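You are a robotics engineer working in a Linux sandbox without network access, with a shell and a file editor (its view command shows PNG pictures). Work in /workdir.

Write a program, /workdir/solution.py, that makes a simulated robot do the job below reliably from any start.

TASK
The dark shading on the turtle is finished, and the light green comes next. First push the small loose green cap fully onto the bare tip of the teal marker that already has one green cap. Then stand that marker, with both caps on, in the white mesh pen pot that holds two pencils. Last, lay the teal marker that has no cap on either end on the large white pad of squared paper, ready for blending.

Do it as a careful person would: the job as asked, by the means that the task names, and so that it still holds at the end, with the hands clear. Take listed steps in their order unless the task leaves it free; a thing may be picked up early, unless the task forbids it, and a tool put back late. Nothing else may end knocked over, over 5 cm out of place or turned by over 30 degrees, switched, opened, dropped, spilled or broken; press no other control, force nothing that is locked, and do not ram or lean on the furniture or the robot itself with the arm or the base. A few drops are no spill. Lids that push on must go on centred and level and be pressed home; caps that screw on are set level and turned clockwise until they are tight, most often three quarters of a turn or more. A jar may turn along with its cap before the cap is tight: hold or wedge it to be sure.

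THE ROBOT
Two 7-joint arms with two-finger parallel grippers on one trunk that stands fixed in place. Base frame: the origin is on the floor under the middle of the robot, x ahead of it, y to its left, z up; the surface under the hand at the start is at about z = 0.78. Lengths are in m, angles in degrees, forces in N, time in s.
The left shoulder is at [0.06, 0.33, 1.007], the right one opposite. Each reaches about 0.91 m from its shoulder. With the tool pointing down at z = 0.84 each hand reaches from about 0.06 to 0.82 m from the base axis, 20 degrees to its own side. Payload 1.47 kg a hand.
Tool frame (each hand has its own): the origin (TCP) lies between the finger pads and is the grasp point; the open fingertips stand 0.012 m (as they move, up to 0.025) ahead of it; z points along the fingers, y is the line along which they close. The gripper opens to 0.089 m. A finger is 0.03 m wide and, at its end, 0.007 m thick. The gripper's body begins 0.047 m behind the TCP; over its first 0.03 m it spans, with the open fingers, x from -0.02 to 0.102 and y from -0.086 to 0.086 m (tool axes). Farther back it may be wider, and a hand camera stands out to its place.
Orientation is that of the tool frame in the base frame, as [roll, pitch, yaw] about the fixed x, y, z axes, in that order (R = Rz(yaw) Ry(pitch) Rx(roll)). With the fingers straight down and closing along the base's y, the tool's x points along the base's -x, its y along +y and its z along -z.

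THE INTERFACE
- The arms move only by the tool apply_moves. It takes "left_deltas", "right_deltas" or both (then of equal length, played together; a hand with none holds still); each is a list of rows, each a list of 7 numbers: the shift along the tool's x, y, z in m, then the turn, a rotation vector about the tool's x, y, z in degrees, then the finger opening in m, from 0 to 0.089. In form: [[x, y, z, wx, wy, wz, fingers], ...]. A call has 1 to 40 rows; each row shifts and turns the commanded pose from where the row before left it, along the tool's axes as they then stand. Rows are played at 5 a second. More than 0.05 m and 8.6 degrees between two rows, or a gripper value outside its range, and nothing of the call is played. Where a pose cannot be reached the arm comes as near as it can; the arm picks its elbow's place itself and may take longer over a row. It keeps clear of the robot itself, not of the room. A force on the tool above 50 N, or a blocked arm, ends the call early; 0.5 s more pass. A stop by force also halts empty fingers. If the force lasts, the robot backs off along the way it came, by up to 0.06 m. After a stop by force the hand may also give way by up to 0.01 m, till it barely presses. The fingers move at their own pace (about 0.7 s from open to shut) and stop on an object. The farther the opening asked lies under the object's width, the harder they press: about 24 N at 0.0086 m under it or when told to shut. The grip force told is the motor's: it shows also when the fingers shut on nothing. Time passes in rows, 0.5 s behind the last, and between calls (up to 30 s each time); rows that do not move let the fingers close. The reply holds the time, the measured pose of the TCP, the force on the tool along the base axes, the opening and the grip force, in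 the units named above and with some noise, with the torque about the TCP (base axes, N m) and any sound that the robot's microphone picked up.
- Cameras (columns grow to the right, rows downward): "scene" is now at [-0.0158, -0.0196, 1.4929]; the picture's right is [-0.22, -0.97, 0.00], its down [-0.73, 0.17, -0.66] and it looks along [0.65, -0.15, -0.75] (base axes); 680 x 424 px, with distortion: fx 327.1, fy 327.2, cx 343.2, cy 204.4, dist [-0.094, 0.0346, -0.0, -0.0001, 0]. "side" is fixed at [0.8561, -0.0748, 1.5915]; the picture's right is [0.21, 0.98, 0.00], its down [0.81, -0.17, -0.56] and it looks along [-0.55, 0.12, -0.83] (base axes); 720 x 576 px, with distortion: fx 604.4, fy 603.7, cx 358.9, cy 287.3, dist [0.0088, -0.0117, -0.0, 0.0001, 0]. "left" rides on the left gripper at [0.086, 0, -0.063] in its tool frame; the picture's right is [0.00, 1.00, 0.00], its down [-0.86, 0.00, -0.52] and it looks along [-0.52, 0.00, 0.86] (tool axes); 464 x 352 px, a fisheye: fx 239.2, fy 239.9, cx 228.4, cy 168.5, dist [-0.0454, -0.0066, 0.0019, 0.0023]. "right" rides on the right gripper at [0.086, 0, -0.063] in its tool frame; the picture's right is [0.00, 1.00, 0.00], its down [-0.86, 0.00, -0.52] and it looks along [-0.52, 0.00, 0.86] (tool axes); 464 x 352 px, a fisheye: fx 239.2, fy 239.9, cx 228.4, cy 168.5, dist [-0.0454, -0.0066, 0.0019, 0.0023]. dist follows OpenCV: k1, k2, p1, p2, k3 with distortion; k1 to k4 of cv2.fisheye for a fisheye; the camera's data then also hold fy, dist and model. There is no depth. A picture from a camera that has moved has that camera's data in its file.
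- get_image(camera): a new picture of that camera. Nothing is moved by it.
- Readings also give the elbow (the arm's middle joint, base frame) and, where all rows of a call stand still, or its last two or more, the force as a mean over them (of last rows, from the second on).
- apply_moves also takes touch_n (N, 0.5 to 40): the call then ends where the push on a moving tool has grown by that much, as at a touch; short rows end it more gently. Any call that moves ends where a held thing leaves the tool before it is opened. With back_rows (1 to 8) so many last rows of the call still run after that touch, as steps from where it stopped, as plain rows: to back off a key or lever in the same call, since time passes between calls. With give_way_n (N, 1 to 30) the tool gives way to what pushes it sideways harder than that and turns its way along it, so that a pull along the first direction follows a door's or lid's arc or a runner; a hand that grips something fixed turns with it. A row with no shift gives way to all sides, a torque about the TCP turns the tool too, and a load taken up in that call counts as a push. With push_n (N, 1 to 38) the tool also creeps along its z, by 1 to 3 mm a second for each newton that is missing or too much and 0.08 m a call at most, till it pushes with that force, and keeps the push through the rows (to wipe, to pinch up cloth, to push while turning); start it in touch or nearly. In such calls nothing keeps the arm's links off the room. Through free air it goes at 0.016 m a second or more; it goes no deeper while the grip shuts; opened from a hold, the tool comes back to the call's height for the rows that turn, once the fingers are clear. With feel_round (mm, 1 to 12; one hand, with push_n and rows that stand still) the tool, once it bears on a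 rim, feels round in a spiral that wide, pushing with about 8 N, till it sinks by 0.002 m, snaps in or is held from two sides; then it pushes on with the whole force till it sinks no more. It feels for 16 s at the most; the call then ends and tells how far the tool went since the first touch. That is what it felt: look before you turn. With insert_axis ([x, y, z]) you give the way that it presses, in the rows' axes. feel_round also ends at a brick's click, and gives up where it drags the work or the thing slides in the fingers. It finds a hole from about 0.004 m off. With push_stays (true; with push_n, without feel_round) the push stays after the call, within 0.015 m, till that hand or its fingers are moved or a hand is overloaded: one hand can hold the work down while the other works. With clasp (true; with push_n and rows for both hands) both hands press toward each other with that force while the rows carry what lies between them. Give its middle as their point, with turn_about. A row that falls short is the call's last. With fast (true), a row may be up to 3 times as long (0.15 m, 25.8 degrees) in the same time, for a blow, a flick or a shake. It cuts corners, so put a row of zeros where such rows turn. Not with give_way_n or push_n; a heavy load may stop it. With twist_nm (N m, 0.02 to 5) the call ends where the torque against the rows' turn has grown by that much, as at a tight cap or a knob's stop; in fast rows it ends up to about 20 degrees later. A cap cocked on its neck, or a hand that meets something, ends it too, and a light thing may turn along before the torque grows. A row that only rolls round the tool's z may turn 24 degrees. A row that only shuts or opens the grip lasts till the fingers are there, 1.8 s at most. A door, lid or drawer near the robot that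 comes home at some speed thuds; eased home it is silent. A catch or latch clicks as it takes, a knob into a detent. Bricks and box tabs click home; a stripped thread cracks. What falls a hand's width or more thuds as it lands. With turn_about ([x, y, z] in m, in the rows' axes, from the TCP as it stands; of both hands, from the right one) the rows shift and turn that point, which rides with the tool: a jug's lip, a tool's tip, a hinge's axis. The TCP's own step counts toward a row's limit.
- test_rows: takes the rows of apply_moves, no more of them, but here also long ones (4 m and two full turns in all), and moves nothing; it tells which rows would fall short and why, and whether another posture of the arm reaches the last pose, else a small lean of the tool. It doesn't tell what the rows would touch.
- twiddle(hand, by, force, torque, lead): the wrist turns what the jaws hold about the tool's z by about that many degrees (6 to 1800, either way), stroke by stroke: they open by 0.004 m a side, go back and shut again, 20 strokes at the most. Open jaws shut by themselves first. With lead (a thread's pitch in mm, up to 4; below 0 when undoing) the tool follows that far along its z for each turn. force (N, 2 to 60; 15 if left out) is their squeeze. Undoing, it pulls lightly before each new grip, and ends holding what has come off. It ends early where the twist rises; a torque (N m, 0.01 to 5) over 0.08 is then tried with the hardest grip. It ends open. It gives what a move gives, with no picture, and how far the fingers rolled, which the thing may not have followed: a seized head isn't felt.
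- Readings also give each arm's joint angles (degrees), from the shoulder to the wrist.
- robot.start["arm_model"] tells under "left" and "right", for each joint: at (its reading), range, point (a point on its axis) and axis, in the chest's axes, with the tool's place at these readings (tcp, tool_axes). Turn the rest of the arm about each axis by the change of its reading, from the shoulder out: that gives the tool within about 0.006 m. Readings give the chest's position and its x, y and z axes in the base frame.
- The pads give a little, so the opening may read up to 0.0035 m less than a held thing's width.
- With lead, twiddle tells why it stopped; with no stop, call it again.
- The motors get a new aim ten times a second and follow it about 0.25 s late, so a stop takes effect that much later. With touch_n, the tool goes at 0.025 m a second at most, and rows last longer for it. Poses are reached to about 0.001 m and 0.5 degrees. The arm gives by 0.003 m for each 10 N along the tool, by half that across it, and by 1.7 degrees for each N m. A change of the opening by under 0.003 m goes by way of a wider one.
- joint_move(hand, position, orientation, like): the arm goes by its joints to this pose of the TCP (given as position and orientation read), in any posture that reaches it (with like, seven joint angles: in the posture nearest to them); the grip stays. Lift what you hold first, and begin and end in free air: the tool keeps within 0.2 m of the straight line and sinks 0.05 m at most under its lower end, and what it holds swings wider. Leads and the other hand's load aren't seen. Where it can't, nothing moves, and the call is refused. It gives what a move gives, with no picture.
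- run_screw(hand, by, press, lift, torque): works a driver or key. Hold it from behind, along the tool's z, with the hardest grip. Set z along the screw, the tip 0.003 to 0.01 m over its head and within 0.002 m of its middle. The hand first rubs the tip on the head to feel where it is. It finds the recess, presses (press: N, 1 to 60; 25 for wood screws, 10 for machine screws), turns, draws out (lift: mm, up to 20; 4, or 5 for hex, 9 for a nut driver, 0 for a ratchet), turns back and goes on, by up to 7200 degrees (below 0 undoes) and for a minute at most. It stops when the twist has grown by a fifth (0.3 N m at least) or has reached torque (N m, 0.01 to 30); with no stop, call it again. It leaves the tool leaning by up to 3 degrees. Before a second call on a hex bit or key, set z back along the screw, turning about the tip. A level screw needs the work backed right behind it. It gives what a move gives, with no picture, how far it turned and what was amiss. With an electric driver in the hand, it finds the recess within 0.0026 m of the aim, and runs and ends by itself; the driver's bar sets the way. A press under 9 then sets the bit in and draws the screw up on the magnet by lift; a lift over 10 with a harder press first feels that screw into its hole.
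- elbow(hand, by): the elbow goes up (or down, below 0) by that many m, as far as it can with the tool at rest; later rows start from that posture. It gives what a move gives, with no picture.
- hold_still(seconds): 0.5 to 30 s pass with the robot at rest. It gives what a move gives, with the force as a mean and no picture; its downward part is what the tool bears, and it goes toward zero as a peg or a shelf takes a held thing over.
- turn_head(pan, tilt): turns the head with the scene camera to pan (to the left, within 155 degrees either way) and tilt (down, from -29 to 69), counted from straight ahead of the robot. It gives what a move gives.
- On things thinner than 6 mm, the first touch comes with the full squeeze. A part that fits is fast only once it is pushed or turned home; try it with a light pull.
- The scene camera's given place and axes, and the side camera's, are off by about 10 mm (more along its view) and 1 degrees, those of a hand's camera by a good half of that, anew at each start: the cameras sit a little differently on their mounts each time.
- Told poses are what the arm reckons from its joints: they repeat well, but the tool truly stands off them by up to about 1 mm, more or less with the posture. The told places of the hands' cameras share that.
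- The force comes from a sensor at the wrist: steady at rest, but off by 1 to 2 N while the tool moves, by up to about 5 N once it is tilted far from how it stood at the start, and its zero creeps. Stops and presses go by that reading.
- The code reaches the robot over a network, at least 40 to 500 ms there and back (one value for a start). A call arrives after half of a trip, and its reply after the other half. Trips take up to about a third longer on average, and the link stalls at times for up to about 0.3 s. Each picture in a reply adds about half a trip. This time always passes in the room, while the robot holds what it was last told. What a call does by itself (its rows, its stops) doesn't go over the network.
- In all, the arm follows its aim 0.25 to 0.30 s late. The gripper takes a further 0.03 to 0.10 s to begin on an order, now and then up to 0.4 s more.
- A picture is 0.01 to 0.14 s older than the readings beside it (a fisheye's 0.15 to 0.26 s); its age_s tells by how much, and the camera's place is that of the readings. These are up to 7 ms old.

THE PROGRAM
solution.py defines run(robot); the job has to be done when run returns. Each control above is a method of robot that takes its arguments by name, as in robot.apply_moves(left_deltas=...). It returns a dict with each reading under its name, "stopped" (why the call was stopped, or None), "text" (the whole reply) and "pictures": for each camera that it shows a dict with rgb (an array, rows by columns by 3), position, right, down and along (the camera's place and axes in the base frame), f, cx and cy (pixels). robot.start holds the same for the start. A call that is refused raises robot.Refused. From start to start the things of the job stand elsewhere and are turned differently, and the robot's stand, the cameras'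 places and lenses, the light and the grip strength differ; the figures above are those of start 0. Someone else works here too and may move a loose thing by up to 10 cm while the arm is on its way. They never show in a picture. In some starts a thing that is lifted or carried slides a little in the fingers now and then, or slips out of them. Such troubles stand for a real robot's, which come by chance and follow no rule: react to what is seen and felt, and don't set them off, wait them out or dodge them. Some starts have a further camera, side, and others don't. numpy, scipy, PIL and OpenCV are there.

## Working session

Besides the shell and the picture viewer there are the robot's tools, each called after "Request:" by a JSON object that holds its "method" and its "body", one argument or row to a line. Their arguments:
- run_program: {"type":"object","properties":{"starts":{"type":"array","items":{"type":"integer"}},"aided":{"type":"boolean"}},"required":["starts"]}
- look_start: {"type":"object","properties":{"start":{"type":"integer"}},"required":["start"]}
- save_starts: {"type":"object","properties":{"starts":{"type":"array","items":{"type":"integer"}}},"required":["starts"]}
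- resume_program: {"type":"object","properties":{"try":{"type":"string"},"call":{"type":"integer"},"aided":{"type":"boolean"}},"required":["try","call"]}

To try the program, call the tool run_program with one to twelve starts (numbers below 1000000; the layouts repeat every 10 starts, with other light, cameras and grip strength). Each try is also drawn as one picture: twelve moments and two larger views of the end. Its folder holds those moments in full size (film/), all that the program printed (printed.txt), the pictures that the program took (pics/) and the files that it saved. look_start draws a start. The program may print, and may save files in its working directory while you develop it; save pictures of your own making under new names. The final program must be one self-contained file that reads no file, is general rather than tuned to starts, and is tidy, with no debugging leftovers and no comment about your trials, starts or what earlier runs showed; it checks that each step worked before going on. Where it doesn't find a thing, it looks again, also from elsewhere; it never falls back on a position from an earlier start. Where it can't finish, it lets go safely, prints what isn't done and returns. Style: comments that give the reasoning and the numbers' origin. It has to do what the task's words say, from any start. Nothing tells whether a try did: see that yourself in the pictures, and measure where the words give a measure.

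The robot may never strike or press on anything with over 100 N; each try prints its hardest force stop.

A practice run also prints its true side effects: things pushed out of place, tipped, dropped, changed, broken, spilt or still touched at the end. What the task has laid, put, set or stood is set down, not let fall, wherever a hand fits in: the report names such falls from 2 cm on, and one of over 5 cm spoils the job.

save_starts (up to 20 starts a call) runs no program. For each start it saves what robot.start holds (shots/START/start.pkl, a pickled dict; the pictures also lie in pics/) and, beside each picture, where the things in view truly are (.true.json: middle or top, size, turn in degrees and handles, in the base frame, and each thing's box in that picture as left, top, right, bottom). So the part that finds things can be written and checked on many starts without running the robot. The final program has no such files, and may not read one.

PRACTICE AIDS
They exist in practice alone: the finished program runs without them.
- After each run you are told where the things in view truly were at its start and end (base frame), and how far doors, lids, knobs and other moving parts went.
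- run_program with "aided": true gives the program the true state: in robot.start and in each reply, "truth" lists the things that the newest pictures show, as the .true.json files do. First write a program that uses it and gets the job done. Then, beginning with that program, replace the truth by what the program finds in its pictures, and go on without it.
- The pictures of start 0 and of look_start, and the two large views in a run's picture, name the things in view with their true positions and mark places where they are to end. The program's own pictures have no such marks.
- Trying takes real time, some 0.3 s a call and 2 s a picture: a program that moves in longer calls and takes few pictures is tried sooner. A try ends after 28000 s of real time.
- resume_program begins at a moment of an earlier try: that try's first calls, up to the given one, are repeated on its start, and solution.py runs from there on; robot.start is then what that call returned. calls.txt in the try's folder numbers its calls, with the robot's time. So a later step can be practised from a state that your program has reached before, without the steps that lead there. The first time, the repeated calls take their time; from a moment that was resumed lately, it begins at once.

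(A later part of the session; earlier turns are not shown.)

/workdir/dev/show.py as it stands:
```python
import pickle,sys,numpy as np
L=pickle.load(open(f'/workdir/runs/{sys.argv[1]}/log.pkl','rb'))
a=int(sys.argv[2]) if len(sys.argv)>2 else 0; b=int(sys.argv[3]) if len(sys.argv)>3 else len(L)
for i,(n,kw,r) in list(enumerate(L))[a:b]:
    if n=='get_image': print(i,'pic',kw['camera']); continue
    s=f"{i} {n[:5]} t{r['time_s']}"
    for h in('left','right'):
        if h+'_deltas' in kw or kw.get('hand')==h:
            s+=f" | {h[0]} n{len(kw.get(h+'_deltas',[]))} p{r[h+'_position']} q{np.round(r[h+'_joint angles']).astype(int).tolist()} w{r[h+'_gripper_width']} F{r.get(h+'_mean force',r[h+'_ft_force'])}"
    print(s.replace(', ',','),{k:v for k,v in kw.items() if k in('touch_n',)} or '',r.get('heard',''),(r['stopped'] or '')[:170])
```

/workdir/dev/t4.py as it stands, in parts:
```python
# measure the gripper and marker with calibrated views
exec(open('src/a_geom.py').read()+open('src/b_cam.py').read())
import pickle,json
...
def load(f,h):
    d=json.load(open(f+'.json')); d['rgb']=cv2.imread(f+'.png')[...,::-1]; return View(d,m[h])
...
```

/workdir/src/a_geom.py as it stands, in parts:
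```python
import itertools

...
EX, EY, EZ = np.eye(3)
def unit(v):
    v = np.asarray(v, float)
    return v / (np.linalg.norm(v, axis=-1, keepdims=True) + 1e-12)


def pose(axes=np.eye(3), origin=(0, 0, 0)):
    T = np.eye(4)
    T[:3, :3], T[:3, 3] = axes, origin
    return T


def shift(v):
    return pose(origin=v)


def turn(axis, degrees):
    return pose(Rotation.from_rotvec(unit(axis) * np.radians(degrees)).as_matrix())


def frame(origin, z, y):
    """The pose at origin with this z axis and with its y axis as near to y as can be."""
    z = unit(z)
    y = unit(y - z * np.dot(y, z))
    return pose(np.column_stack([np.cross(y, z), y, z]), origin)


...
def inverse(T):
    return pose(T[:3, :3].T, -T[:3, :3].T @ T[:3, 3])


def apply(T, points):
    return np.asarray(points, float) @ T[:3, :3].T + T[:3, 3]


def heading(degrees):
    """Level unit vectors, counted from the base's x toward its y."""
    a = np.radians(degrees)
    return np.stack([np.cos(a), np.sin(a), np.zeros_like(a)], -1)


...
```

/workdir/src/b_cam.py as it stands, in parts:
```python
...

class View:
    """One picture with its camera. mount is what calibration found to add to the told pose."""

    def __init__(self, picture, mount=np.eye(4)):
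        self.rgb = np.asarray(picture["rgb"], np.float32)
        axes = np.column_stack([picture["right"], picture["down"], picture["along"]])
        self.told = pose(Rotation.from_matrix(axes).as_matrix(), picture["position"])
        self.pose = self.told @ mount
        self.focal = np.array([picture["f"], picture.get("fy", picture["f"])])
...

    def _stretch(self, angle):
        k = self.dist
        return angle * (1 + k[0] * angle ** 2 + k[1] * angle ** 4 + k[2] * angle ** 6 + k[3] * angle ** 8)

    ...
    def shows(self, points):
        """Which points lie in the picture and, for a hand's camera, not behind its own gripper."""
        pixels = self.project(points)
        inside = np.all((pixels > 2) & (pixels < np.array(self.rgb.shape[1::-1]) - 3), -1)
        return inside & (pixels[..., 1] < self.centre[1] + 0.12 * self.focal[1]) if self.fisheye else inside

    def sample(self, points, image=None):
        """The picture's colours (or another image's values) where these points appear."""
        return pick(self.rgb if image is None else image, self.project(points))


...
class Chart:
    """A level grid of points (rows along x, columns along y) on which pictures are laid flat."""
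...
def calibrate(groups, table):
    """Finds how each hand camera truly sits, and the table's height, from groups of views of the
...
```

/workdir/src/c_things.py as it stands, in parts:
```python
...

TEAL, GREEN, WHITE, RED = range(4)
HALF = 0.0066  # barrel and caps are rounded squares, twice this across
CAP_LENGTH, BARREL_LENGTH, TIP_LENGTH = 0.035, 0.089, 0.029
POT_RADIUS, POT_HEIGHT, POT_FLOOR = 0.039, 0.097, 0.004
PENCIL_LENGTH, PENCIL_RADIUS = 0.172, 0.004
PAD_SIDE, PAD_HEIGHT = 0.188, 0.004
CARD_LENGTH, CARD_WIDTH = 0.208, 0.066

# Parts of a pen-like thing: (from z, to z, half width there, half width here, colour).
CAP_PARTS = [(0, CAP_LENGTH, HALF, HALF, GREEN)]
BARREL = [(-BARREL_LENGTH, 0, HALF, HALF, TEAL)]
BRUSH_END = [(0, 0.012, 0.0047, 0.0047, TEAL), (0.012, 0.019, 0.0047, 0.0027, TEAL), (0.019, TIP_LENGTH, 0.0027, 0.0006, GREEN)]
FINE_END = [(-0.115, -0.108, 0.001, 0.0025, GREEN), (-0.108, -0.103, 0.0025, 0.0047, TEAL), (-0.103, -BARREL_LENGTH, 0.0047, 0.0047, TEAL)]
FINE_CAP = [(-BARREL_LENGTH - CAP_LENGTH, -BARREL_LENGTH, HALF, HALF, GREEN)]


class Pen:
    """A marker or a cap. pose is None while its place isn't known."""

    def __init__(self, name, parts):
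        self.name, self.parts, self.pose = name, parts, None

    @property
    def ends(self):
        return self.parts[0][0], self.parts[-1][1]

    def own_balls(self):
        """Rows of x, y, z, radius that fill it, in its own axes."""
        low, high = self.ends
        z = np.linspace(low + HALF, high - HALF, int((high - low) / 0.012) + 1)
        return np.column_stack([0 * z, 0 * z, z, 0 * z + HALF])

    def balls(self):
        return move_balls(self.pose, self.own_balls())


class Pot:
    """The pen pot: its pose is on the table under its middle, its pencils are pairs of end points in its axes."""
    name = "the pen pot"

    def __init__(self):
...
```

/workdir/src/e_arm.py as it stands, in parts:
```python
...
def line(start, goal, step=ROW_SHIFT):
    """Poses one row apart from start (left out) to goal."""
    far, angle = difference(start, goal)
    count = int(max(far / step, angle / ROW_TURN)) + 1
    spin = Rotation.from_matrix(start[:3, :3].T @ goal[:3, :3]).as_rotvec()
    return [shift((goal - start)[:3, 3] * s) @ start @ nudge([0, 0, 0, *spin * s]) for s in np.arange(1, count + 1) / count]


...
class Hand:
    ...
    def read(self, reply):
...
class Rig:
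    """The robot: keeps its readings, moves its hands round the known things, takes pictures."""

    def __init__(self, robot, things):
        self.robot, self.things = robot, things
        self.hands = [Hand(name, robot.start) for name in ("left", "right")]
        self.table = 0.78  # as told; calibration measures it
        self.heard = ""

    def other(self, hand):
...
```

```bash
cd /workdir; sed -n 8,14p runs/011_start6/printed.txt | cut -c1-220; python dev/show.py 011_start6 51 92 | grep -v pic | cut -c1-230; python - <<'E'
import pickle,numpy as np
L=pickle.load(open('/workdir/runs/011_start6/log.pkl','rb'))
for i in range(50,70): 
    for l in L[i][2]['text'].split('\n'):
        if 'out of reach' in l: print(i,l)
E
ls runs/011_start6/pics | grep png | tr '\n' ' ' | cut -c1-900
```

```text
SEARCH the loose cap [[0.407, -0.914, 0.0], [0.384, 0.035, 0.787]]
SLID the capped marker [ 0.6  0.1 -0.8] 2.6
CAP TILT 2.4 {'name': 'dark green brush tip cap', 'centre': [0.399, 0.0, 0.823], 'size': [0.014, 0.013, 0.035], 'yaw': 173.0, 'tilt': 88, 'foot_top_z': [0.815, 0.831]}
SLID the loose cap [ 6.  -0.7  3.5] 0.0
SLID the capped marker [-1.2  0.8 -0.6] 3.5
CAP TILT -32.3 {'name': 'dark green brush tip cap', 'centre': [0.533, -0.142, 0.908], 'size': [0.014, 0.013, 0.035], 'yaw': 18.0, 'tilt': 107, 'foot_top_z': [0.894, 0.922]}
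align 22.5 3.2
53 apply t113.0 | l n12 p[0.4337,0.2137,0.9069] q[5,21,8,101,6,97,-78] w0.0133 F[0.39,-0.29,2.7]   
54 apply t118.2 | r n22 p[0.4006,0.093,0.9063] q[139,51,-80,131,138,15,-152] w0.0 F[-0.79,2.05,1.09]   stopped in row 22 (right hand): the held thing left the tool; the commanded pose is now the measured one
55 apply t121.0 | l n10 p[0.4199,0.4204,0.979] q[-8,-20,-5,135,-2,65,-102] w0.0133 F[0.32,0.05,-0.03]   
56 apply t129.8 | r n40 p[0.3304,-0.3861,1.0382] q[145,36,-147,134,172,-53,-19] w0.0886 F[-0.4,0.3,0.3]   
57 apply t133.5 | r n17 p[0.3053,-0.561,1.0496] q[136,1,-176,104,175,-74,23] w0.0886 F[-0.1,-0.4,0.7]   
58 apply t134.9 | l n3 p[0.4203,0.4202,0.9802] q[-8,-20,-5,134,-2,65,-102] w0.0133 F[0.34,-0.08,-0.25]   
59 apply t136.2 | r n4 p[0.3042,-0.5713,1.0493] q[135,-2,-176,101,175,-76,25] w0.0886 F[-0.6,0.3,0.6]   
60 apply t137.6 | l n3 p[0.42,0.4197,0.98] q[-8,-19,-6,134,-2,65,-103] w0.0133 F[0.39,-0.17,0.01]   
61 apply t140.7 | r n3 p[0.2995,-0.5799,1.0504] q[63,-29,-83,101,152,-84,55] w0.0886 F[-0.27,0.15,0.42]   
62 turn_ t142.0   
65 apply t146.3 | l n13 p[0.4497,0.1073,0.9804] q[9,-5,20,120,2,65,-62] w0.0133 F[0.53,-0.57,-0.07]   
67 apply t150.2 | l n13 p[0.4209,0.4198,0.9812] q[-8,-20,-5,134,-2,65,-102] w0.0133 F[0.57,0.3,-0.08]   
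68 apply t156.5 | r n27 p[0.4178,-0.0418,0.8619] q[152,-68,-99,98,148,-56,117] w0.0598 F[-0.19,0.15,-0.05]   
70 apply t158.6 | r n4 p[0.4085,-0.021,0.8371] q[154,-68,-101,99,146,-52,118] w0.0396 F[-0.27,0.63,-0.13]   
71 apply t163.4 | r n20 p[0.3986,-0.0002,0.8094] q[158,-70,-104,99,144,-48,120] w0.0396 F[-0.04,-0.04,0.62] {'touch_n': 3}  
73 apply t165.4 | r n3 p[0.3988,0.0009,0.8097] q[158,-70,-104,99,144,-48,120] w0.014 F[-0.27,-0.06,0.56]   
74 apply t167.5 | r n6 p[0.4105,-0.0241,0.8444] q[154,-67,-102,98,148,-52,117] w0.014 F[-0.53,-0.06,0.67]   
77 apply t174.8 | r n24 p[0.4197,-0.4197,0.9802] q[104,-42,-85,107,138,-80,118] w0.0137 F[-0.58,0.0,-0.01]   
78 apply t179.3 | l n18 p[0.4922,-0.0414,0.8981] q[14,34,16,88,31,76,-51] w0.0133 F[-0.21,-1.39,1.76]   
79 apply t182.6 | r n12 p[0.5285,-0.1688,0.9288] q[120,-74,-79,112,125,-46,84] w0.0137 F[0.11,0.55,0.28]   
82 apply t185.3 | r n5 p[0.5221,-0.1474,0.9271] q[124,-72,-80,112,124,-46,85] w0.0137 F[-0.22,0.66,0.35]   
85 apply t187.5 | r n3 p[0.5208,-0.1464,0.9272] q[123,-72,-80,113,124,-45,85] w0.0137 F[-0.39,0.42,0.1]   
88 apply t190.4 | r n21 p[0.5173,-0.1411,0.9247] q[123,-70,-80,114,124,-44,87] w0.0137 F[0.2,-0.5,0.4] {'touch_n': 4}  stopped in row 6 (right hand): the force on the tool changed by as much as was asked; the commanded pose now li
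89 apply t191.8 | r n3 p[0.5174,-0.1411,0.9248] q[123,-70,-80,114,124,-44,87] w0.0137 F[0.05,-0.58,0.31]   
90 apply t194.3 | r n8 p[0.5308,-0.1629,0.9324] q[124,-74,-79,109,125,-49,82] w0.0137 F[-0.26,-0.02,0.09]   
57 right hand out of reach, approached as far as the arm can: row 14 (row 14: joint 3, 5 at its end (1 is at the shoulder); short by 0.007 m and 4.0 degrees)
59 right hand out of reach, approached as far as the arm can: row 2 (row 2: joint 3, 5 at its end (1 is at the shoulder); short by 0.01 m and 6.0 degrees)
000_left.png 000_right.png 000_scene.png 000_side.png 007_scene.png 008_side.png 010_left.png 011_right.png 014_left.png 015_right.png 017_left.png 018_right.png 021_left.png 022_right.png 025_left.png 029_left.png 034_right.png 038_right.png 041_left.png 042_right.png 049_scene.png 050_side.png 052_left.png 055_right.png 059_right.png 062_left.png 063_right.png 078_scene.png 079_side.png 081_left.png 085_right.png 089_right.png 093_left.png 094_right.png 099_left.png 100_right.png 102_left.png 103_right.png 105_left.png 106_right.png 111_left.png 112_right.png 115_left.png 116_right.png 119_left.png 120_right.png 124_left.png 125_right.png 129_left.png 130_right.png 132_left.png 133_right.png 137_left.png 138_right.png 142_left.png 143_right.png 145_left.png 146_right.png 150_left.png 151_right.png 155_left.png 156_right.png 158_left.png 159_right.png 163_left.png 164_right.png 168_left
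```

```bash
cd /workdir; cat > dev/inhand.py <<'E'
import pickle,sys,numpy as np
from scipy.spatial.transform import Rotation as R
def tool(r,h):
    T=np.eye(4); T[:3,:3]=R.from_euler('xyz',r[h+'_orientation'],degrees=True).as_matrix(); T[:3,3]=r[h+'_position']; return T
for run in sys.argv[1:]:
    L=pickle.load(open(f'/workdir/runs/{run}/log.pkl','rb')); last={}; prev={}; out=[]
    for i,(n,kw,r) in enumerate(L):
        if n!='get_image': last=r
        T={t['name']:t for t in r.get('truth') or [] if 'centre' in t}
        if n!='get_image': continue
        for nm,s in (('dark green marker','M'),('dark green brush tip cap','C'),('light green marker','B'),('pen pot','pot'),('grid paper pad','pad')):
            if nm not in T: continue
            t=T[nm]; c=np.array(t['centre']); e=np.radians(90-t['tilt']); y=np.radians(t['yaw']+90); a=np.array([np.cos(y)*np.cos(e),np.sin(y)*np.cos(e),np.sin(e)])
            if s=='M' and 'dark green fine tip cap' in T: a=c-T['dark green fine tip cap']['centre']; a/=np.linalg.norm(a)
            where='T'; v=c*1e3; ang=t['yaw']
            for h in('left','right'):
                P=tool(last,h); l=P[:3,:3].T@(c-P[:3,3])
                if 0.008<last[h+'_gripper_width']<0.018 and np.linalg.norm(l)<(0.045 if s=='C' else 0.09) and abs(l[1])<0.005 and s in 'MCB':
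                    al=P[:3,:3].T@a; where=h[0]; v=l*1e3; ang=np.degrees(np.arctan2(al[2],al[0])) if s!='C' else t['tilt']
                    break
            p=prev.get((s,where))
            if p is None or np.linalg.norm(v-p[0])>2 or (abs((ang-p[1]+180)%360-180)>2.5 and s!='C'):
                prev[(s,where)]=(v,ang)
                if p is not None or where!='T': out.append(f"{i}:{s}@{where}({v[0]:.0f},{v[1]:.0f},{v[2]:.0f};{ang:.0f})")
    print(run,' '.join(out))
E
python dev/inhand.py 011_start{1,2,3,4,5,6,7,9}
```

```text
011_start1 28:M@l(5,0,21;0) 34:C@r(-0,1,24;0) 39:C@r(-1,-1,25;45) 188:C@r(-0,0,23;0)
011_start2 28:M@l(3,-0,20;0) 34:C@r(0,0,25;1) 47:M@l(5,1,20;0) 113:M@r(0,0,71;-90) 124:M@T(394,-407,878;133) 124:C@T(394,-407,925;-137) 133:B@r(14,0,22;0) 142:B@T(703,-133,790;-122)
011_start3 28:M@l(4,-1,21;0) 34:C@r(-1,-0,25;1) 51:M@r(-0,0,72;-89) 61:M@T(468,-221,878;-92) 61:C@T(468,-221,925;-2) 71:B@r(14,-0,20;-0) 80:B@T(633,-29,790;-58)
011_start4 28:M@l(4,1,20;1) 34:C@r(-0,1,25;0) 39:M@l(4,1,21;-3) 51:M@r(-1,1,71;-90) 62:M@T(357,-91,878;-151) 62:C@T(357,-91,925;-61) 71:B@r(14,-1,23;-0) 74:B@r(16,1,23;0) 80:B@T(622,-43,790;-142)
011_start5 28:M@l(4,1,20;-0) 34:C@r(-0,-0,24;0) 51:M@r(0,-0,71;-90) 61:M@T(376,-265,878;77) 61:C@T(376,-265,925;167) 72:B@r(15,-1,22;-0) 81:B@T(541,-58,790;-55)
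011_start6 28:M@l(4,1,21;1) 34:C@r(-1,-1,25;0) 43:C@T(597,-189,788;-134) 48:C@T(598,-191,788;-134) 51:C@r(0,0,30;90) 63:M@l(5,-0,22;-2) 66:C@T(391,19,787;-156) 75:C@r(7,-1,34;88) 80:M@l(3,1,23;-6)
011_start7 28:M@l(4,0,20;0) 34:C@r(-0,-1,23;0) 53:M@r(-1,-1,70;-90) 61:C@r(-2,-1,23;0) 69:M@T(380,-336,878;59) 69:C@T(380,-336,925;149) 80:B@r(14,1,22;0) 89:B@T(588,-42,790;21)
011_start9 28:M@l(4,-0,20;1) 34:C@r(0,0,24;1) 78:M@r(-0,1,71;-90) 89:M@T(302,-146,878;115) 89:C@T(302,-146,925;-155) 98:B@r(14,-0,21;0) 107:B@T(583,-63,790;-44)
```

```bash
cd /workdir; cat > dev/pics.py <<'E'
import pickle,sys,cv2,numpy as np
# usage: pics.py out scale cols run:i,i,... ...
out,sc,cols=sys.argv[1],float(sys.argv[2]),int(sys.argv[3]); ims=[]
for a in sys.argv[4:]:
    run,idx=a.split(':'); L=pickle.load(open(f'/workdir/runs/{run}/log.pkl','rb'))
    P=[i for i,x in enumerate(L) if x[0]=='get_image']
    for i in idx.split(','):
        i=P[int(i[1:])] if i[0]=='p' else int(i)
        (cam,p),=L[i][2]['pictures'].items()
        im=cv2.resize(np.ascontiguousarray(np.asarray(p['rgb'])[...,::-1]),None,fx=sc,fy=sc,interpolation=cv2.INTER_CUBIC if sc>1 else cv2.INTER_AREA)
        cv2.putText(im,f'{run} {i} {cam}',(4,14),0,0.45,(0,255,255),1); ims.append(im)
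H=max(i.shape[0] for i in ims);W=max(i.shape[1] for i in ims)
M=np.zeros((H*((len(ims)+cols-1)//cols),W*cols,3),np.uint8)
for k,i in enumerate(ims): M[k//cols*H:k//cols*H+i.shape[0],k%cols*W:k%cols*W+i.shape[1]]=i
cv2.imwrite(out,M)
E
python dev/pics.py v/m.png 0.85 4 011_start3:p10,p11,p12,p13,p14,p15,p16,p17,p18,p19,p20,p21,p22,p23,p24,p25,p26,p27,p28,p29,p30,p31,p32,p33
```

```text
(no output)
```

View /workdir/v/m.png

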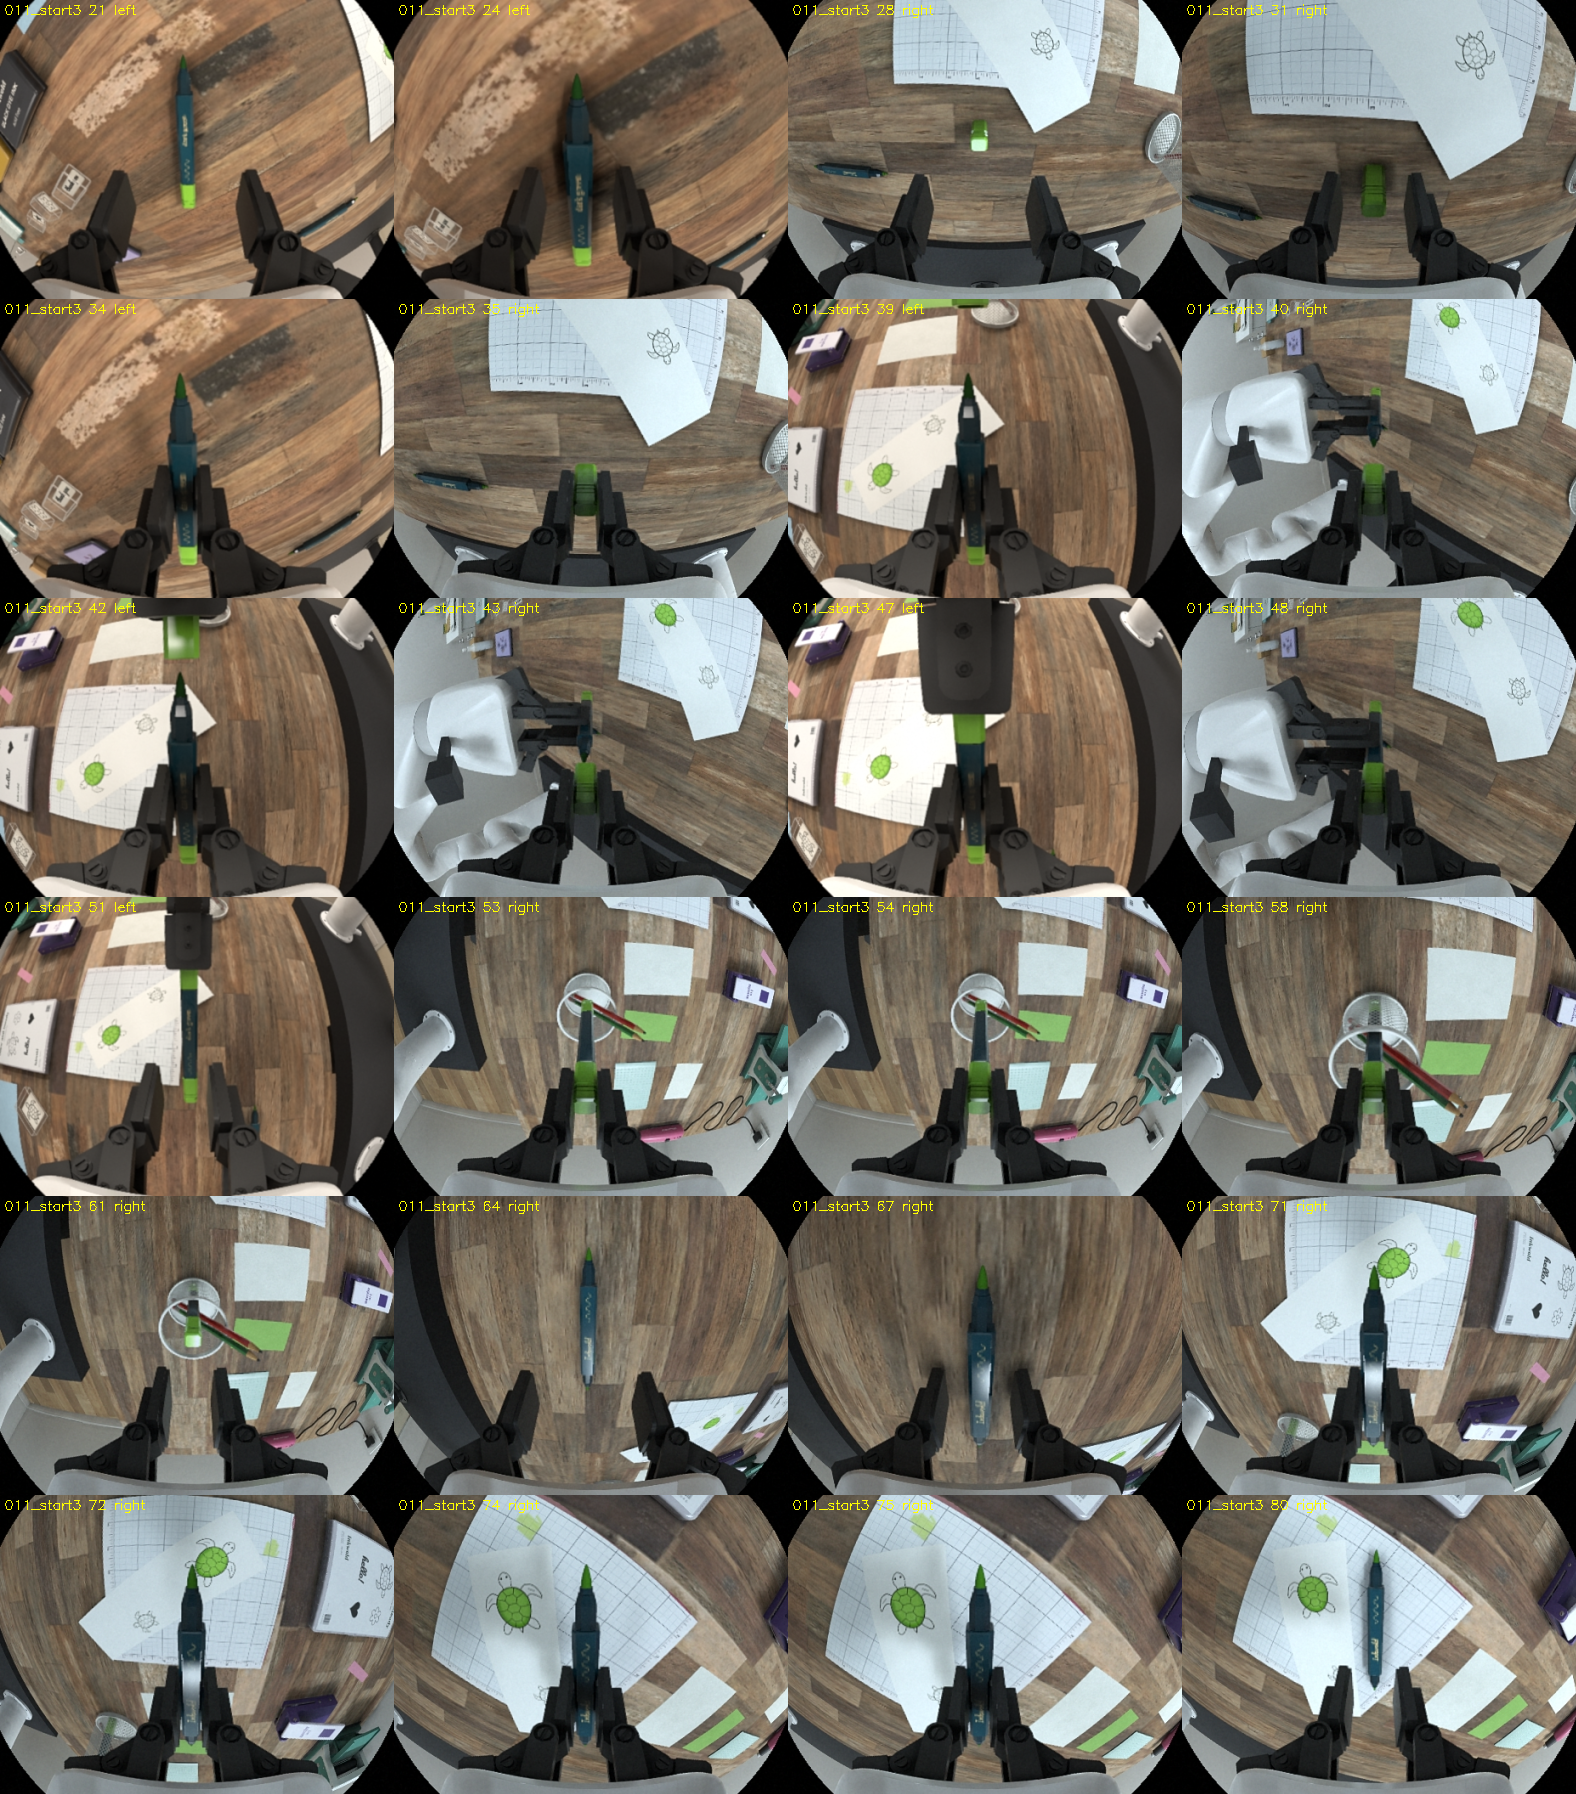

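```bash
cd /workdir; cat > dev/data.py <<'E'
import pickle,sys,os,numpy as np,cv2
sys.path.insert(0,'/workdir')
import glob
_src=''.join(open(f).read() for f in sorted(glob.glob('/workdir/src/*.py')))
exec(compile(_src,'all','exec'))
def tdir(t,off=90):
    e=np.radians(90-t['tilt']); return heading(t['yaw']+off)*np.cos(e)+EZ*np.sin(e)
def true_poses(truth):
    T={}
    for t in truth or []:
        if 'centre' in t: T.setdefault(t['name'],[]).append(t)
    out={}
    for k,nm in (('M','dark green marker'),('B','light green marker')):
        if nm in T:
            t=T[nm][0]; c=np.array(t['centre']); a=tdir(t)
            if k=='M' and 'dark green fine tip cap' in T and abs(t['tilt']-90)>1: a=unit(c-T['dark green fine tip cap'][0]['centre'])
            if abs(c[2]-0.786)<0.0006: c[2]=0.7865
            out[k]=frame(c+a*0.0298,a,np.cross(EZ,a) if abs(a[2])<0.99 else heading(t['yaw']))
    if 'dark green brush tip cap' in T:
        t=T['dark green brush tip cap'][0]; a=tdir(t); out['C']=frame(np.array(t['centre'])-a*0.0175+EZ*0.0005*(t['tilt']==0),a,heading(t['yaw']) if abs(a[2])>0.9 else np.cross(EZ,a))
    if 'pen pot' in T: out['pot']=shift([*T['pen pot'][0]['centre'][:2],0.78])
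    if len(T.get('pencil',[]))==2:
        out['pencils']=[]
        for p in T['pencil']:
            d=tdir(dict(yaw=p['yaw'],tilt=90-p['tilt']),0); c=np.array(p['centre']); out['pencils'].append((c-d*0.086,c+d*0.086))
    if 'grid paper pad' in T: t=T['grid paper pad'][0]; out['pad']=shift([*t['centre'][:2],0.784])@turn(EZ,t['yaw'])
    if 'turtle card strip' in T and 'corners' in T['turtle card strip'][0]:
        K=np.array(T['turtle card strip'][0]['corners']); e=max((K[1]-K[0],K[2]-K[1]),key=np.linalg.norm); out['card']=frame(K.mean(0),EZ,np.cross(EZ,e))
    return out
class Shot: pass
def load(run):
    "every picture of a run, with calibrated view, hands' state and truth"
    L=pickle.load(open(f'/workdir/runs/{run}/log.pkl','rb'))
    f=f'/workdir/runs/{run}/mounts.pkl'
    pics=[(i,*list(r['pictures'].items())[0]) for i,(n,kw,r) in enumerate(L) if n=='get_image']
    if not os.path.exists(f):
        groups=[[View(p) for i,c,p in pics if c==h][:4] for h in('left','right')]
        pickle.dump(calibrate(groups,0.78),open(f,'wb'))
    mounts,table,_=pickle.load(open(f,'rb')); mounts=dict(zip(('left','right'),mounts))
    out=[]; known=true_poses(L[0][2].get('truth'))
    for i,(n,kw,r) in enumerate(L):
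        if n!='get_image': last=r; continue
        s=Shot(); s.run,s.i=run,i; (s.cam,s.pic),=r['pictures'].items(); s.mount=mounts.get(s.cam,np.eye(4)); s.table=table
        s.tool={h:pose(Rotation.from_euler('xyz',last[h+'_orientation'],degrees=True).as_matrix(),last[h+'_position']) for h in('left','right')}
        s.width={h:last[h+'_gripper_width'] for h in('left','right')}
        s.true=true_poses(r.get('truth')); known={**known,**s.true}; s.known=known
        s.held={}
        for k in 'MCB':
            if k in known:
                for h in ('left','right'):
                    l=apply(inverse(s.tool[h])@known[k],[0,0,0.0175 if k=='C' else -0.03])
                    if 0.008<s.width[h]<0.018 and np.linalg.norm(l)<(0.045 if k=='C' else 0.09) and abs(l[1])<0.005: s.held.setdefault(k,h)
        s.capped='M' in known and 'C' in known and np.linalg.norm((known['M']-known['C'])[:3,3])<0.005
        out.append(s)
    return out
RUNS=['010_start0']+[f'011_start{i}' for i in range(1,10)]
E
cat > dev/t6.py <<'E'
from data import *
def chroma(rgb): 
    l=np.log(rgb+6); return np.stack([l[...,0]-l[...,1],l[...,2]-l[...,1],l[...,1]],-1)
res={k:[] for k in ('teal','green','tip','white','red','pgreen','wood')}
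for run in RUNS:
    S=load(run); line=run
    for cam in ('scene','left','right'):
        V=[View(s.pic,s.mount) for s in S if s.cam==cam]
        ch=Chart((0.3,-0.45),(0.7,0.45),0.78,0.004)
        W=[chroma(v.sample(ch.points)[v.shows(ch.points)]) for v in V[:4 if cam!='scene' else 1]]
        wood=np.median(np.vstack(W),0); line+=f' | {cam} {np.round(wood,2)} sd{np.round(np.std([np.median(w,0) for w in W],0)[:2],2)}'
        if cam=='scene': continue
        res['wood'].append(np.vstack(W)[::50]-wood)
        for s,v in zip([s for s in S if s.cam==cam],V):
            def add(k,P):
                P=np.array(P); P=P[v.shows(P)&(np.linalg.norm(P-v.pose[:3,3],axis=1)<0.25)]
                if len(P): res[k].append(chroma(v.sample(P))-wood)
            for k in 'MB':
                if k in s.true and s.held.get(k,cam)==cam:
                    add('teal',apply(s.true[k],[[0,0,z] for z in np.arange(-0.08,-0.002,0.004)]))
                    if not s.capped or k=='B': add('tip',apply(s.true[k],[[0,0,0.0225]]))
            if 'C' in s.true and s.held.get('C',cam)==cam: add('green',apply(s.true['C'],[[0,0,z] for z in np.arange(0.005,0.031,0.004)]))
            if 'pad' in s.true: add('white',apply(s.true['pad'],[[x,y,0] for x in(-.07,.07) for y in(-.07,.07)]))
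            if 'pencils' in s.true:
                for k,(a,b) in zip(('red','pgreen'),s.true['pencils']): add(k,np.linspace(a,b,20)[13:17])
    print(line)
import matplotlib; matplotlib.use('Agg'); import matplotlib.pyplot as plt
fig,ax=plt.subplots(1,2,figsize=(14,7))
for k,c in zip(res,('teal','lime','darkgreen','grey','red','olive','orange')):
    A=np.vstack(res[k]); ax[0].scatter(A[:,0],A[:,1],s=3,c=c,label=k); ax[1].scatter(A[:,0],A[:,2],s=3,c=c)
ax[0].legend(); ax[0].grid(); ax[1].grid(); plt.tight_layout(); plt.savefig('/workdir/v/m.png',dpi=80)
E
cd dev; python t6.py 2>&1 | tail -14
```

```text
011_start1 | scene [ 0.17 -0.21  4.91] sd[0. 0.] | left [ 0.19 -0.22  4.74] sd[0.01 0.01] | right [ 0.15 -0.2   4.86] sd[0. 0.]
011_start2 | scene [ 0.18 -0.22  4.76] sd[0. 0.] | left [ 0.23 -0.25  4.67] sd[0.01 0.  ] | right [ 0.21 -0.25  4.64] sd[0. 0.]
011_start3 | scene [ 0.19 -0.22  4.78] sd[0. 0.] | left [ 0.21 -0.25  4.85] sd[0.01 0.01] | right [ 0.08 -0.13  4.85] sd[0.01 0.01]
011_start4 | scene [ 0.19 -0.19  4.81] sd[0. 0.] | left [ 0.17 -0.23  4.79] sd[0.01 0.01] | right [ 0.12 -0.15  4.84] sd[0. 0.]
011_start5 | scene [ 0.2  -0.23  4.78] sd[0. 0.] | left [ 0.17 -0.21  4.77] sd[0.01 0.  ] | right [ 0.13 -0.18  4.93] sd[0.01 0.01]
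011_start6 | scene [ 0.16 -0.2   4.79] sd[0. 0.] | left [ 0.19 -0.22  4.86] sd[0.01 0.01] | right [ 0.18 -0.22  4.86] sd[0.01 0.01]
011_start7 | scene [ 0.14 -0.18  4.79] sd[0. 0.] | left [ 0.14 -0.17  4.79] sd[0. 0.] | right [ 0.16 -0.16  4.88] sd[0.01 0.01]
011_start8 | scene [ 0.16 -0.2   4.92] sd[0. 0.] | left [ 0.19 -0.22  4.81] sd[0.01 0.  ] | right [ 0.19 -0.22  4.91] sd[0.01 0.  ]
011_start9 | scene [ 0.15 -0.19  4.78] sd[0. 0.] | left [ 0.1  -0.17  4.92] sd[0.01 0.01] | right [ 0.13 -0.18  4.65] sd[0.01 0.01]
Traceback (most recent call last):
  File "/workdir/dev/t6.py", line 27, in <module>
    import matplotlib; matplotlib.use('Agg'); import matplotlib.pyplot as plt
    ^^^^^^^^^^^^^^^^^
ModuleNotFoundError: No module named 'matplotlib'
```

```bash
cd /workdir/dev; python - <<'E'
s=open('t6.py').read()
s=s[:s.index('import matplotlib')].replace("    print(line)\n","")+'''
M=np.full((600,1200,3),255,np.uint8)
for g in np.arange(-2,2.01,0.25):
    c=(0,0,0) if abs(g)<1e-6 else (220,220,220)
    for o in (0,600): cv2.line(M,(int(o+350+g*300),0),(int(o+350+g*300),600),c) if 0<=350+g*300<600 else 0
    cv2.line(M,(0,int(250-g*250)),(600,int(250-g*250)),c)
for g in np.arange(-3,2,0.5): cv2.line(M,(600,int(150-g*150)),(1200,int(150-g*150)),(0,0,0) if g==0 else (220,220,220))
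for k,c in zip(('wood','teal','green','tip','white','red','pgreen'),((0,165,255),(160,128,0),(0,230,0),(0,90,0),(128,128,128),(0,0,255),(200,0,200))):
    A=np.vstack(res[k]); print(k,len(A),np.round(np.percentile(A,[5,25,50,75,95],axis=0).T,2).tolist())
    for a in A[np.random.permutation(len(A))[:2500]]:
        cv2.circle(M,(int(350+a[0]*300),int(250-a[1]*250)),1,c,-1); cv2.circle(M,(int(950+a[0]*300),int(150-a[2]*150)),1,c,-1)
cv2.imwrite('/workdir/v/m.png',M)
'''
open('t6.py','w').write(s)
E
python t6.py
```

```text
wood 13871 [[-0.19, -0.04, 0.0, 0.03, 0.07], [-0.08, -0.03, -0.0, 0.04, 0.2], [-0.37, -0.14, -0.0, 0.18, 0.64]]
teal 1622 [[-0.89, -0.63, -0.48, -0.36, -0.19], [0.03, 0.19, 0.26, 0.31, 0.36], [-1.07, -0.84, -0.55, -0.3, 0.24]]
green 209 [[-0.53, -0.52, -0.5, -0.48, -0.3], [-0.91, -0.85, -0.81, -0.73, -0.12], [-0.26, -0.11, 0.02, 0.33, 0.64]]
tip 175 [[-0.93, -0.86, -0.76, -0.65, -0.11], [-1.13, -0.7, -0.61, -0.5, -0.04], [-0.97, -0.85, -0.72, -0.39, -0.03]]
white 236 [[-0.2, -0.19, -0.18, -0.17, -0.16], [0.16, 0.18, 0.19, 0.2, 0.22], [0.37, 0.52, 0.61, 0.67, 0.75]]
red 165 [[-0.68, -0.56, 0.65, 0.79, 0.95], [-0.38, -0.23, 0.02, 0.08, 0.15], [-1.2, -1.02, -0.82, -0.39, -0.14]]
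pgreen 163 [[-0.75, -0.63, -0.49, 0.62, 0.96], [-0.42, -0.34, -0.23, 0.06, 0.16], [-1.24, -0.91, -0.63, -0.32, -0.21]]
```

View /workdir/v/m.png

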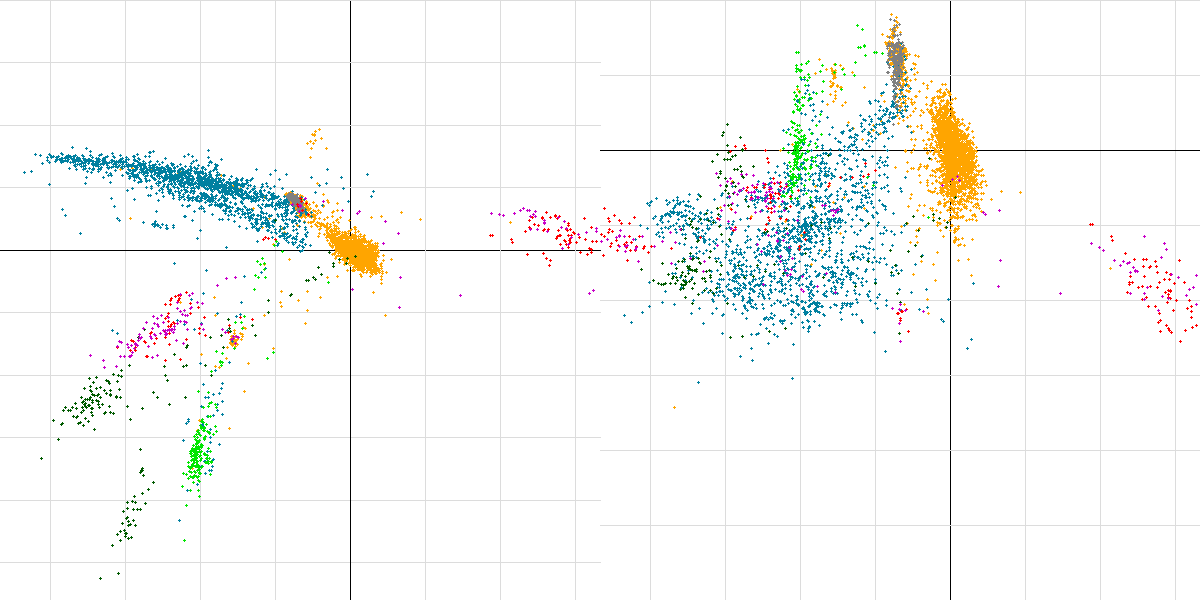

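```bash
cd /workdir; python - <<'E'
s=open('src/b_cam.py').read()
old=s[s.index("class View:"):s.index("    def _stretch")]
new='''TEAL, GREEN, WHITE, RED = range(4)


def ramp(value, none, full):
    return np.clip((value - none) / (full - none), 0, 1)


def log_colour(rgb):
    """log(R / G), log(B / G) and log G: light and shade change only the last. 6 tames the grain of black."""
    r, g, b = np.moveaxis(np.log(rgb + 6), -1, 0)
    return np.stack([r - g, b - g, g], -1)


def wood_tint(views, table):
    """The middling colour of the work area, which is the wood's as this camera renders it."""
    points = Chart((0.3, -0.45), (0.7, 0.45), table, 0.005).points
    return np.median(np.vstack([log_colour(view.sample(points)[view.shows(points)]) for view in views]), 0)


class View:
    """One picture with its camera. mount is what calibration found to add to the told pose,
    tint is the wood's colour in this camera."""

    def __init__(self, picture, mount=np.eye(4), tint=None):
        self.rgb, self.tint = np.asarray(picture["rgb"], np.float32), tint
        axes = np.column_stack([picture["right"], picture["down"], picture["along"]])
        self.told = pose(Rotation.from_matrix(axes).as_matrix(), picture["position"])
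        self.pose = self.told @ mount
        self.focal = np.array([picture["f"], picture.get("fy", picture["f"])])
        self.centre = np.array([picture["cx"], picture["cy"]])
        self.dist = np.concatenate([picture.get("dist", []), np.zeros(5)])
        self.fisheye = picture.get("model") == "fisheye"

    @functools.cached_property
    def colours(self):
        """How surely each pixel is TEAL, GREEN, WHITE and RED, from 0 to 1. With white paper at (0, 0),
        (log R/G, log B/G) measures (0.18, -0.19) for the wood, (-0.1 to -0.8, 0.1) for a barrel,
        (-0.3, -1) for a cap and (1, -0.1) for the red pencil."""
        u, v, light = np.moveaxis(log_colour(cv2.GaussianBlur(self.rgb, (0, 0), 0.6)) - self.tint, -1, 0)
        # The exposure changes from picture to picture, so brightness is counted from the wood in this one.
        light = light - np.median(np.append(light[np.hypot(u, v) < 0.08], 0))
        u, v = u + 0.18, v - 0.19
        teal = ramp(u, -0.02, -0.18) * ramp(v, -0.32, -0.18) * ramp(light, 0.35, 0.05) * ramp(light, -2.2, -1.8)
        green = ramp(v, -0.25, -0.55) * ramp(u, 0.02, -0.12)
        white = ramp(light + v, -0.15, 0.35) * ramp(np.hypot(u, v), 0.24, 0.12)
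        return np.float32(np.stack([teal, green, white, ramp(u, 0.3, 0.6) * ramp(v, -0.45, -0.3)], -1))

'''
s=s.replace(old,new)
open('src/b_cam.py','w').write(s)
s=open('src/a_geom.py').read(); s=s.replace("import itertools","import functools\nimport itertools"); open('src/a_geom.py','w').write(s)
s=open('src/c_things.py').read(); s=s.replace("TEAL, GREEN, WHITE, RED = range(4)\n",""); open('src/c_things.py','w').write(s)
s=open('dev/data.py').read()
s=s.replace("        out.append(s)\n    return out","""        out.append(s)
    tint={c:wood_tint([View(s.pic,s.mount) for s in out if s.cam==c][:4 if c!='scene' else 1],table) for c in {s.cam for s in out}}
    for s in out: s.view=View(s.pic,s.mount,tint[s.cam])
    return out""")
s+='''
def montage(ims,cols,f='/workdir/v/m.png'):
    H=max(i.shape[0] for i in ims);W=max(i.shape[1] for i in ims)
    M=np.zeros((H*((len(ims)+cols-1)//cols),W*cols,3),np.uint8)
    for k,i in enumerate(ims): M[k//cols*H:k//cols*H+i.shape[0],k%cols*W:k%cols*W+i.shape[1]]=np.clip(i,0,255)
    cv2.imwrite(f,M[...,::-1])
def painted(v):
    return v.colours@np.array([[0,160,255],[0,255,0],[200,200,200],[255,0,0]])
'''
open('dev/data.py','w').write(s)
E
cd dev; cat > t7.py <<'E'
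from data import *
ims=[]
for run,idx in (('011_start1',[0]),('011_start4',[0])):
    S=load(run)
    for k in idx: v=S[k].view; ims+= [v.rgb[:330],painted(v)[:330]]
montage(ims,2,'/workdir/v/m2.png')
ims=[]
for run,idx in (('011_start1',[12,18,19]),('011_start4',[19,23,27]),('011_start9',[10,-3])):
    S=load(run)
    for k in idx: v=S[k].view; ims+= [cv2.resize(x.astype(np.float32),None,fx=.8,fy=.8) for x in (v.rgb,painted(v))]
montage(ims,4)
E
python t7.py
```

```text
(no output)
```

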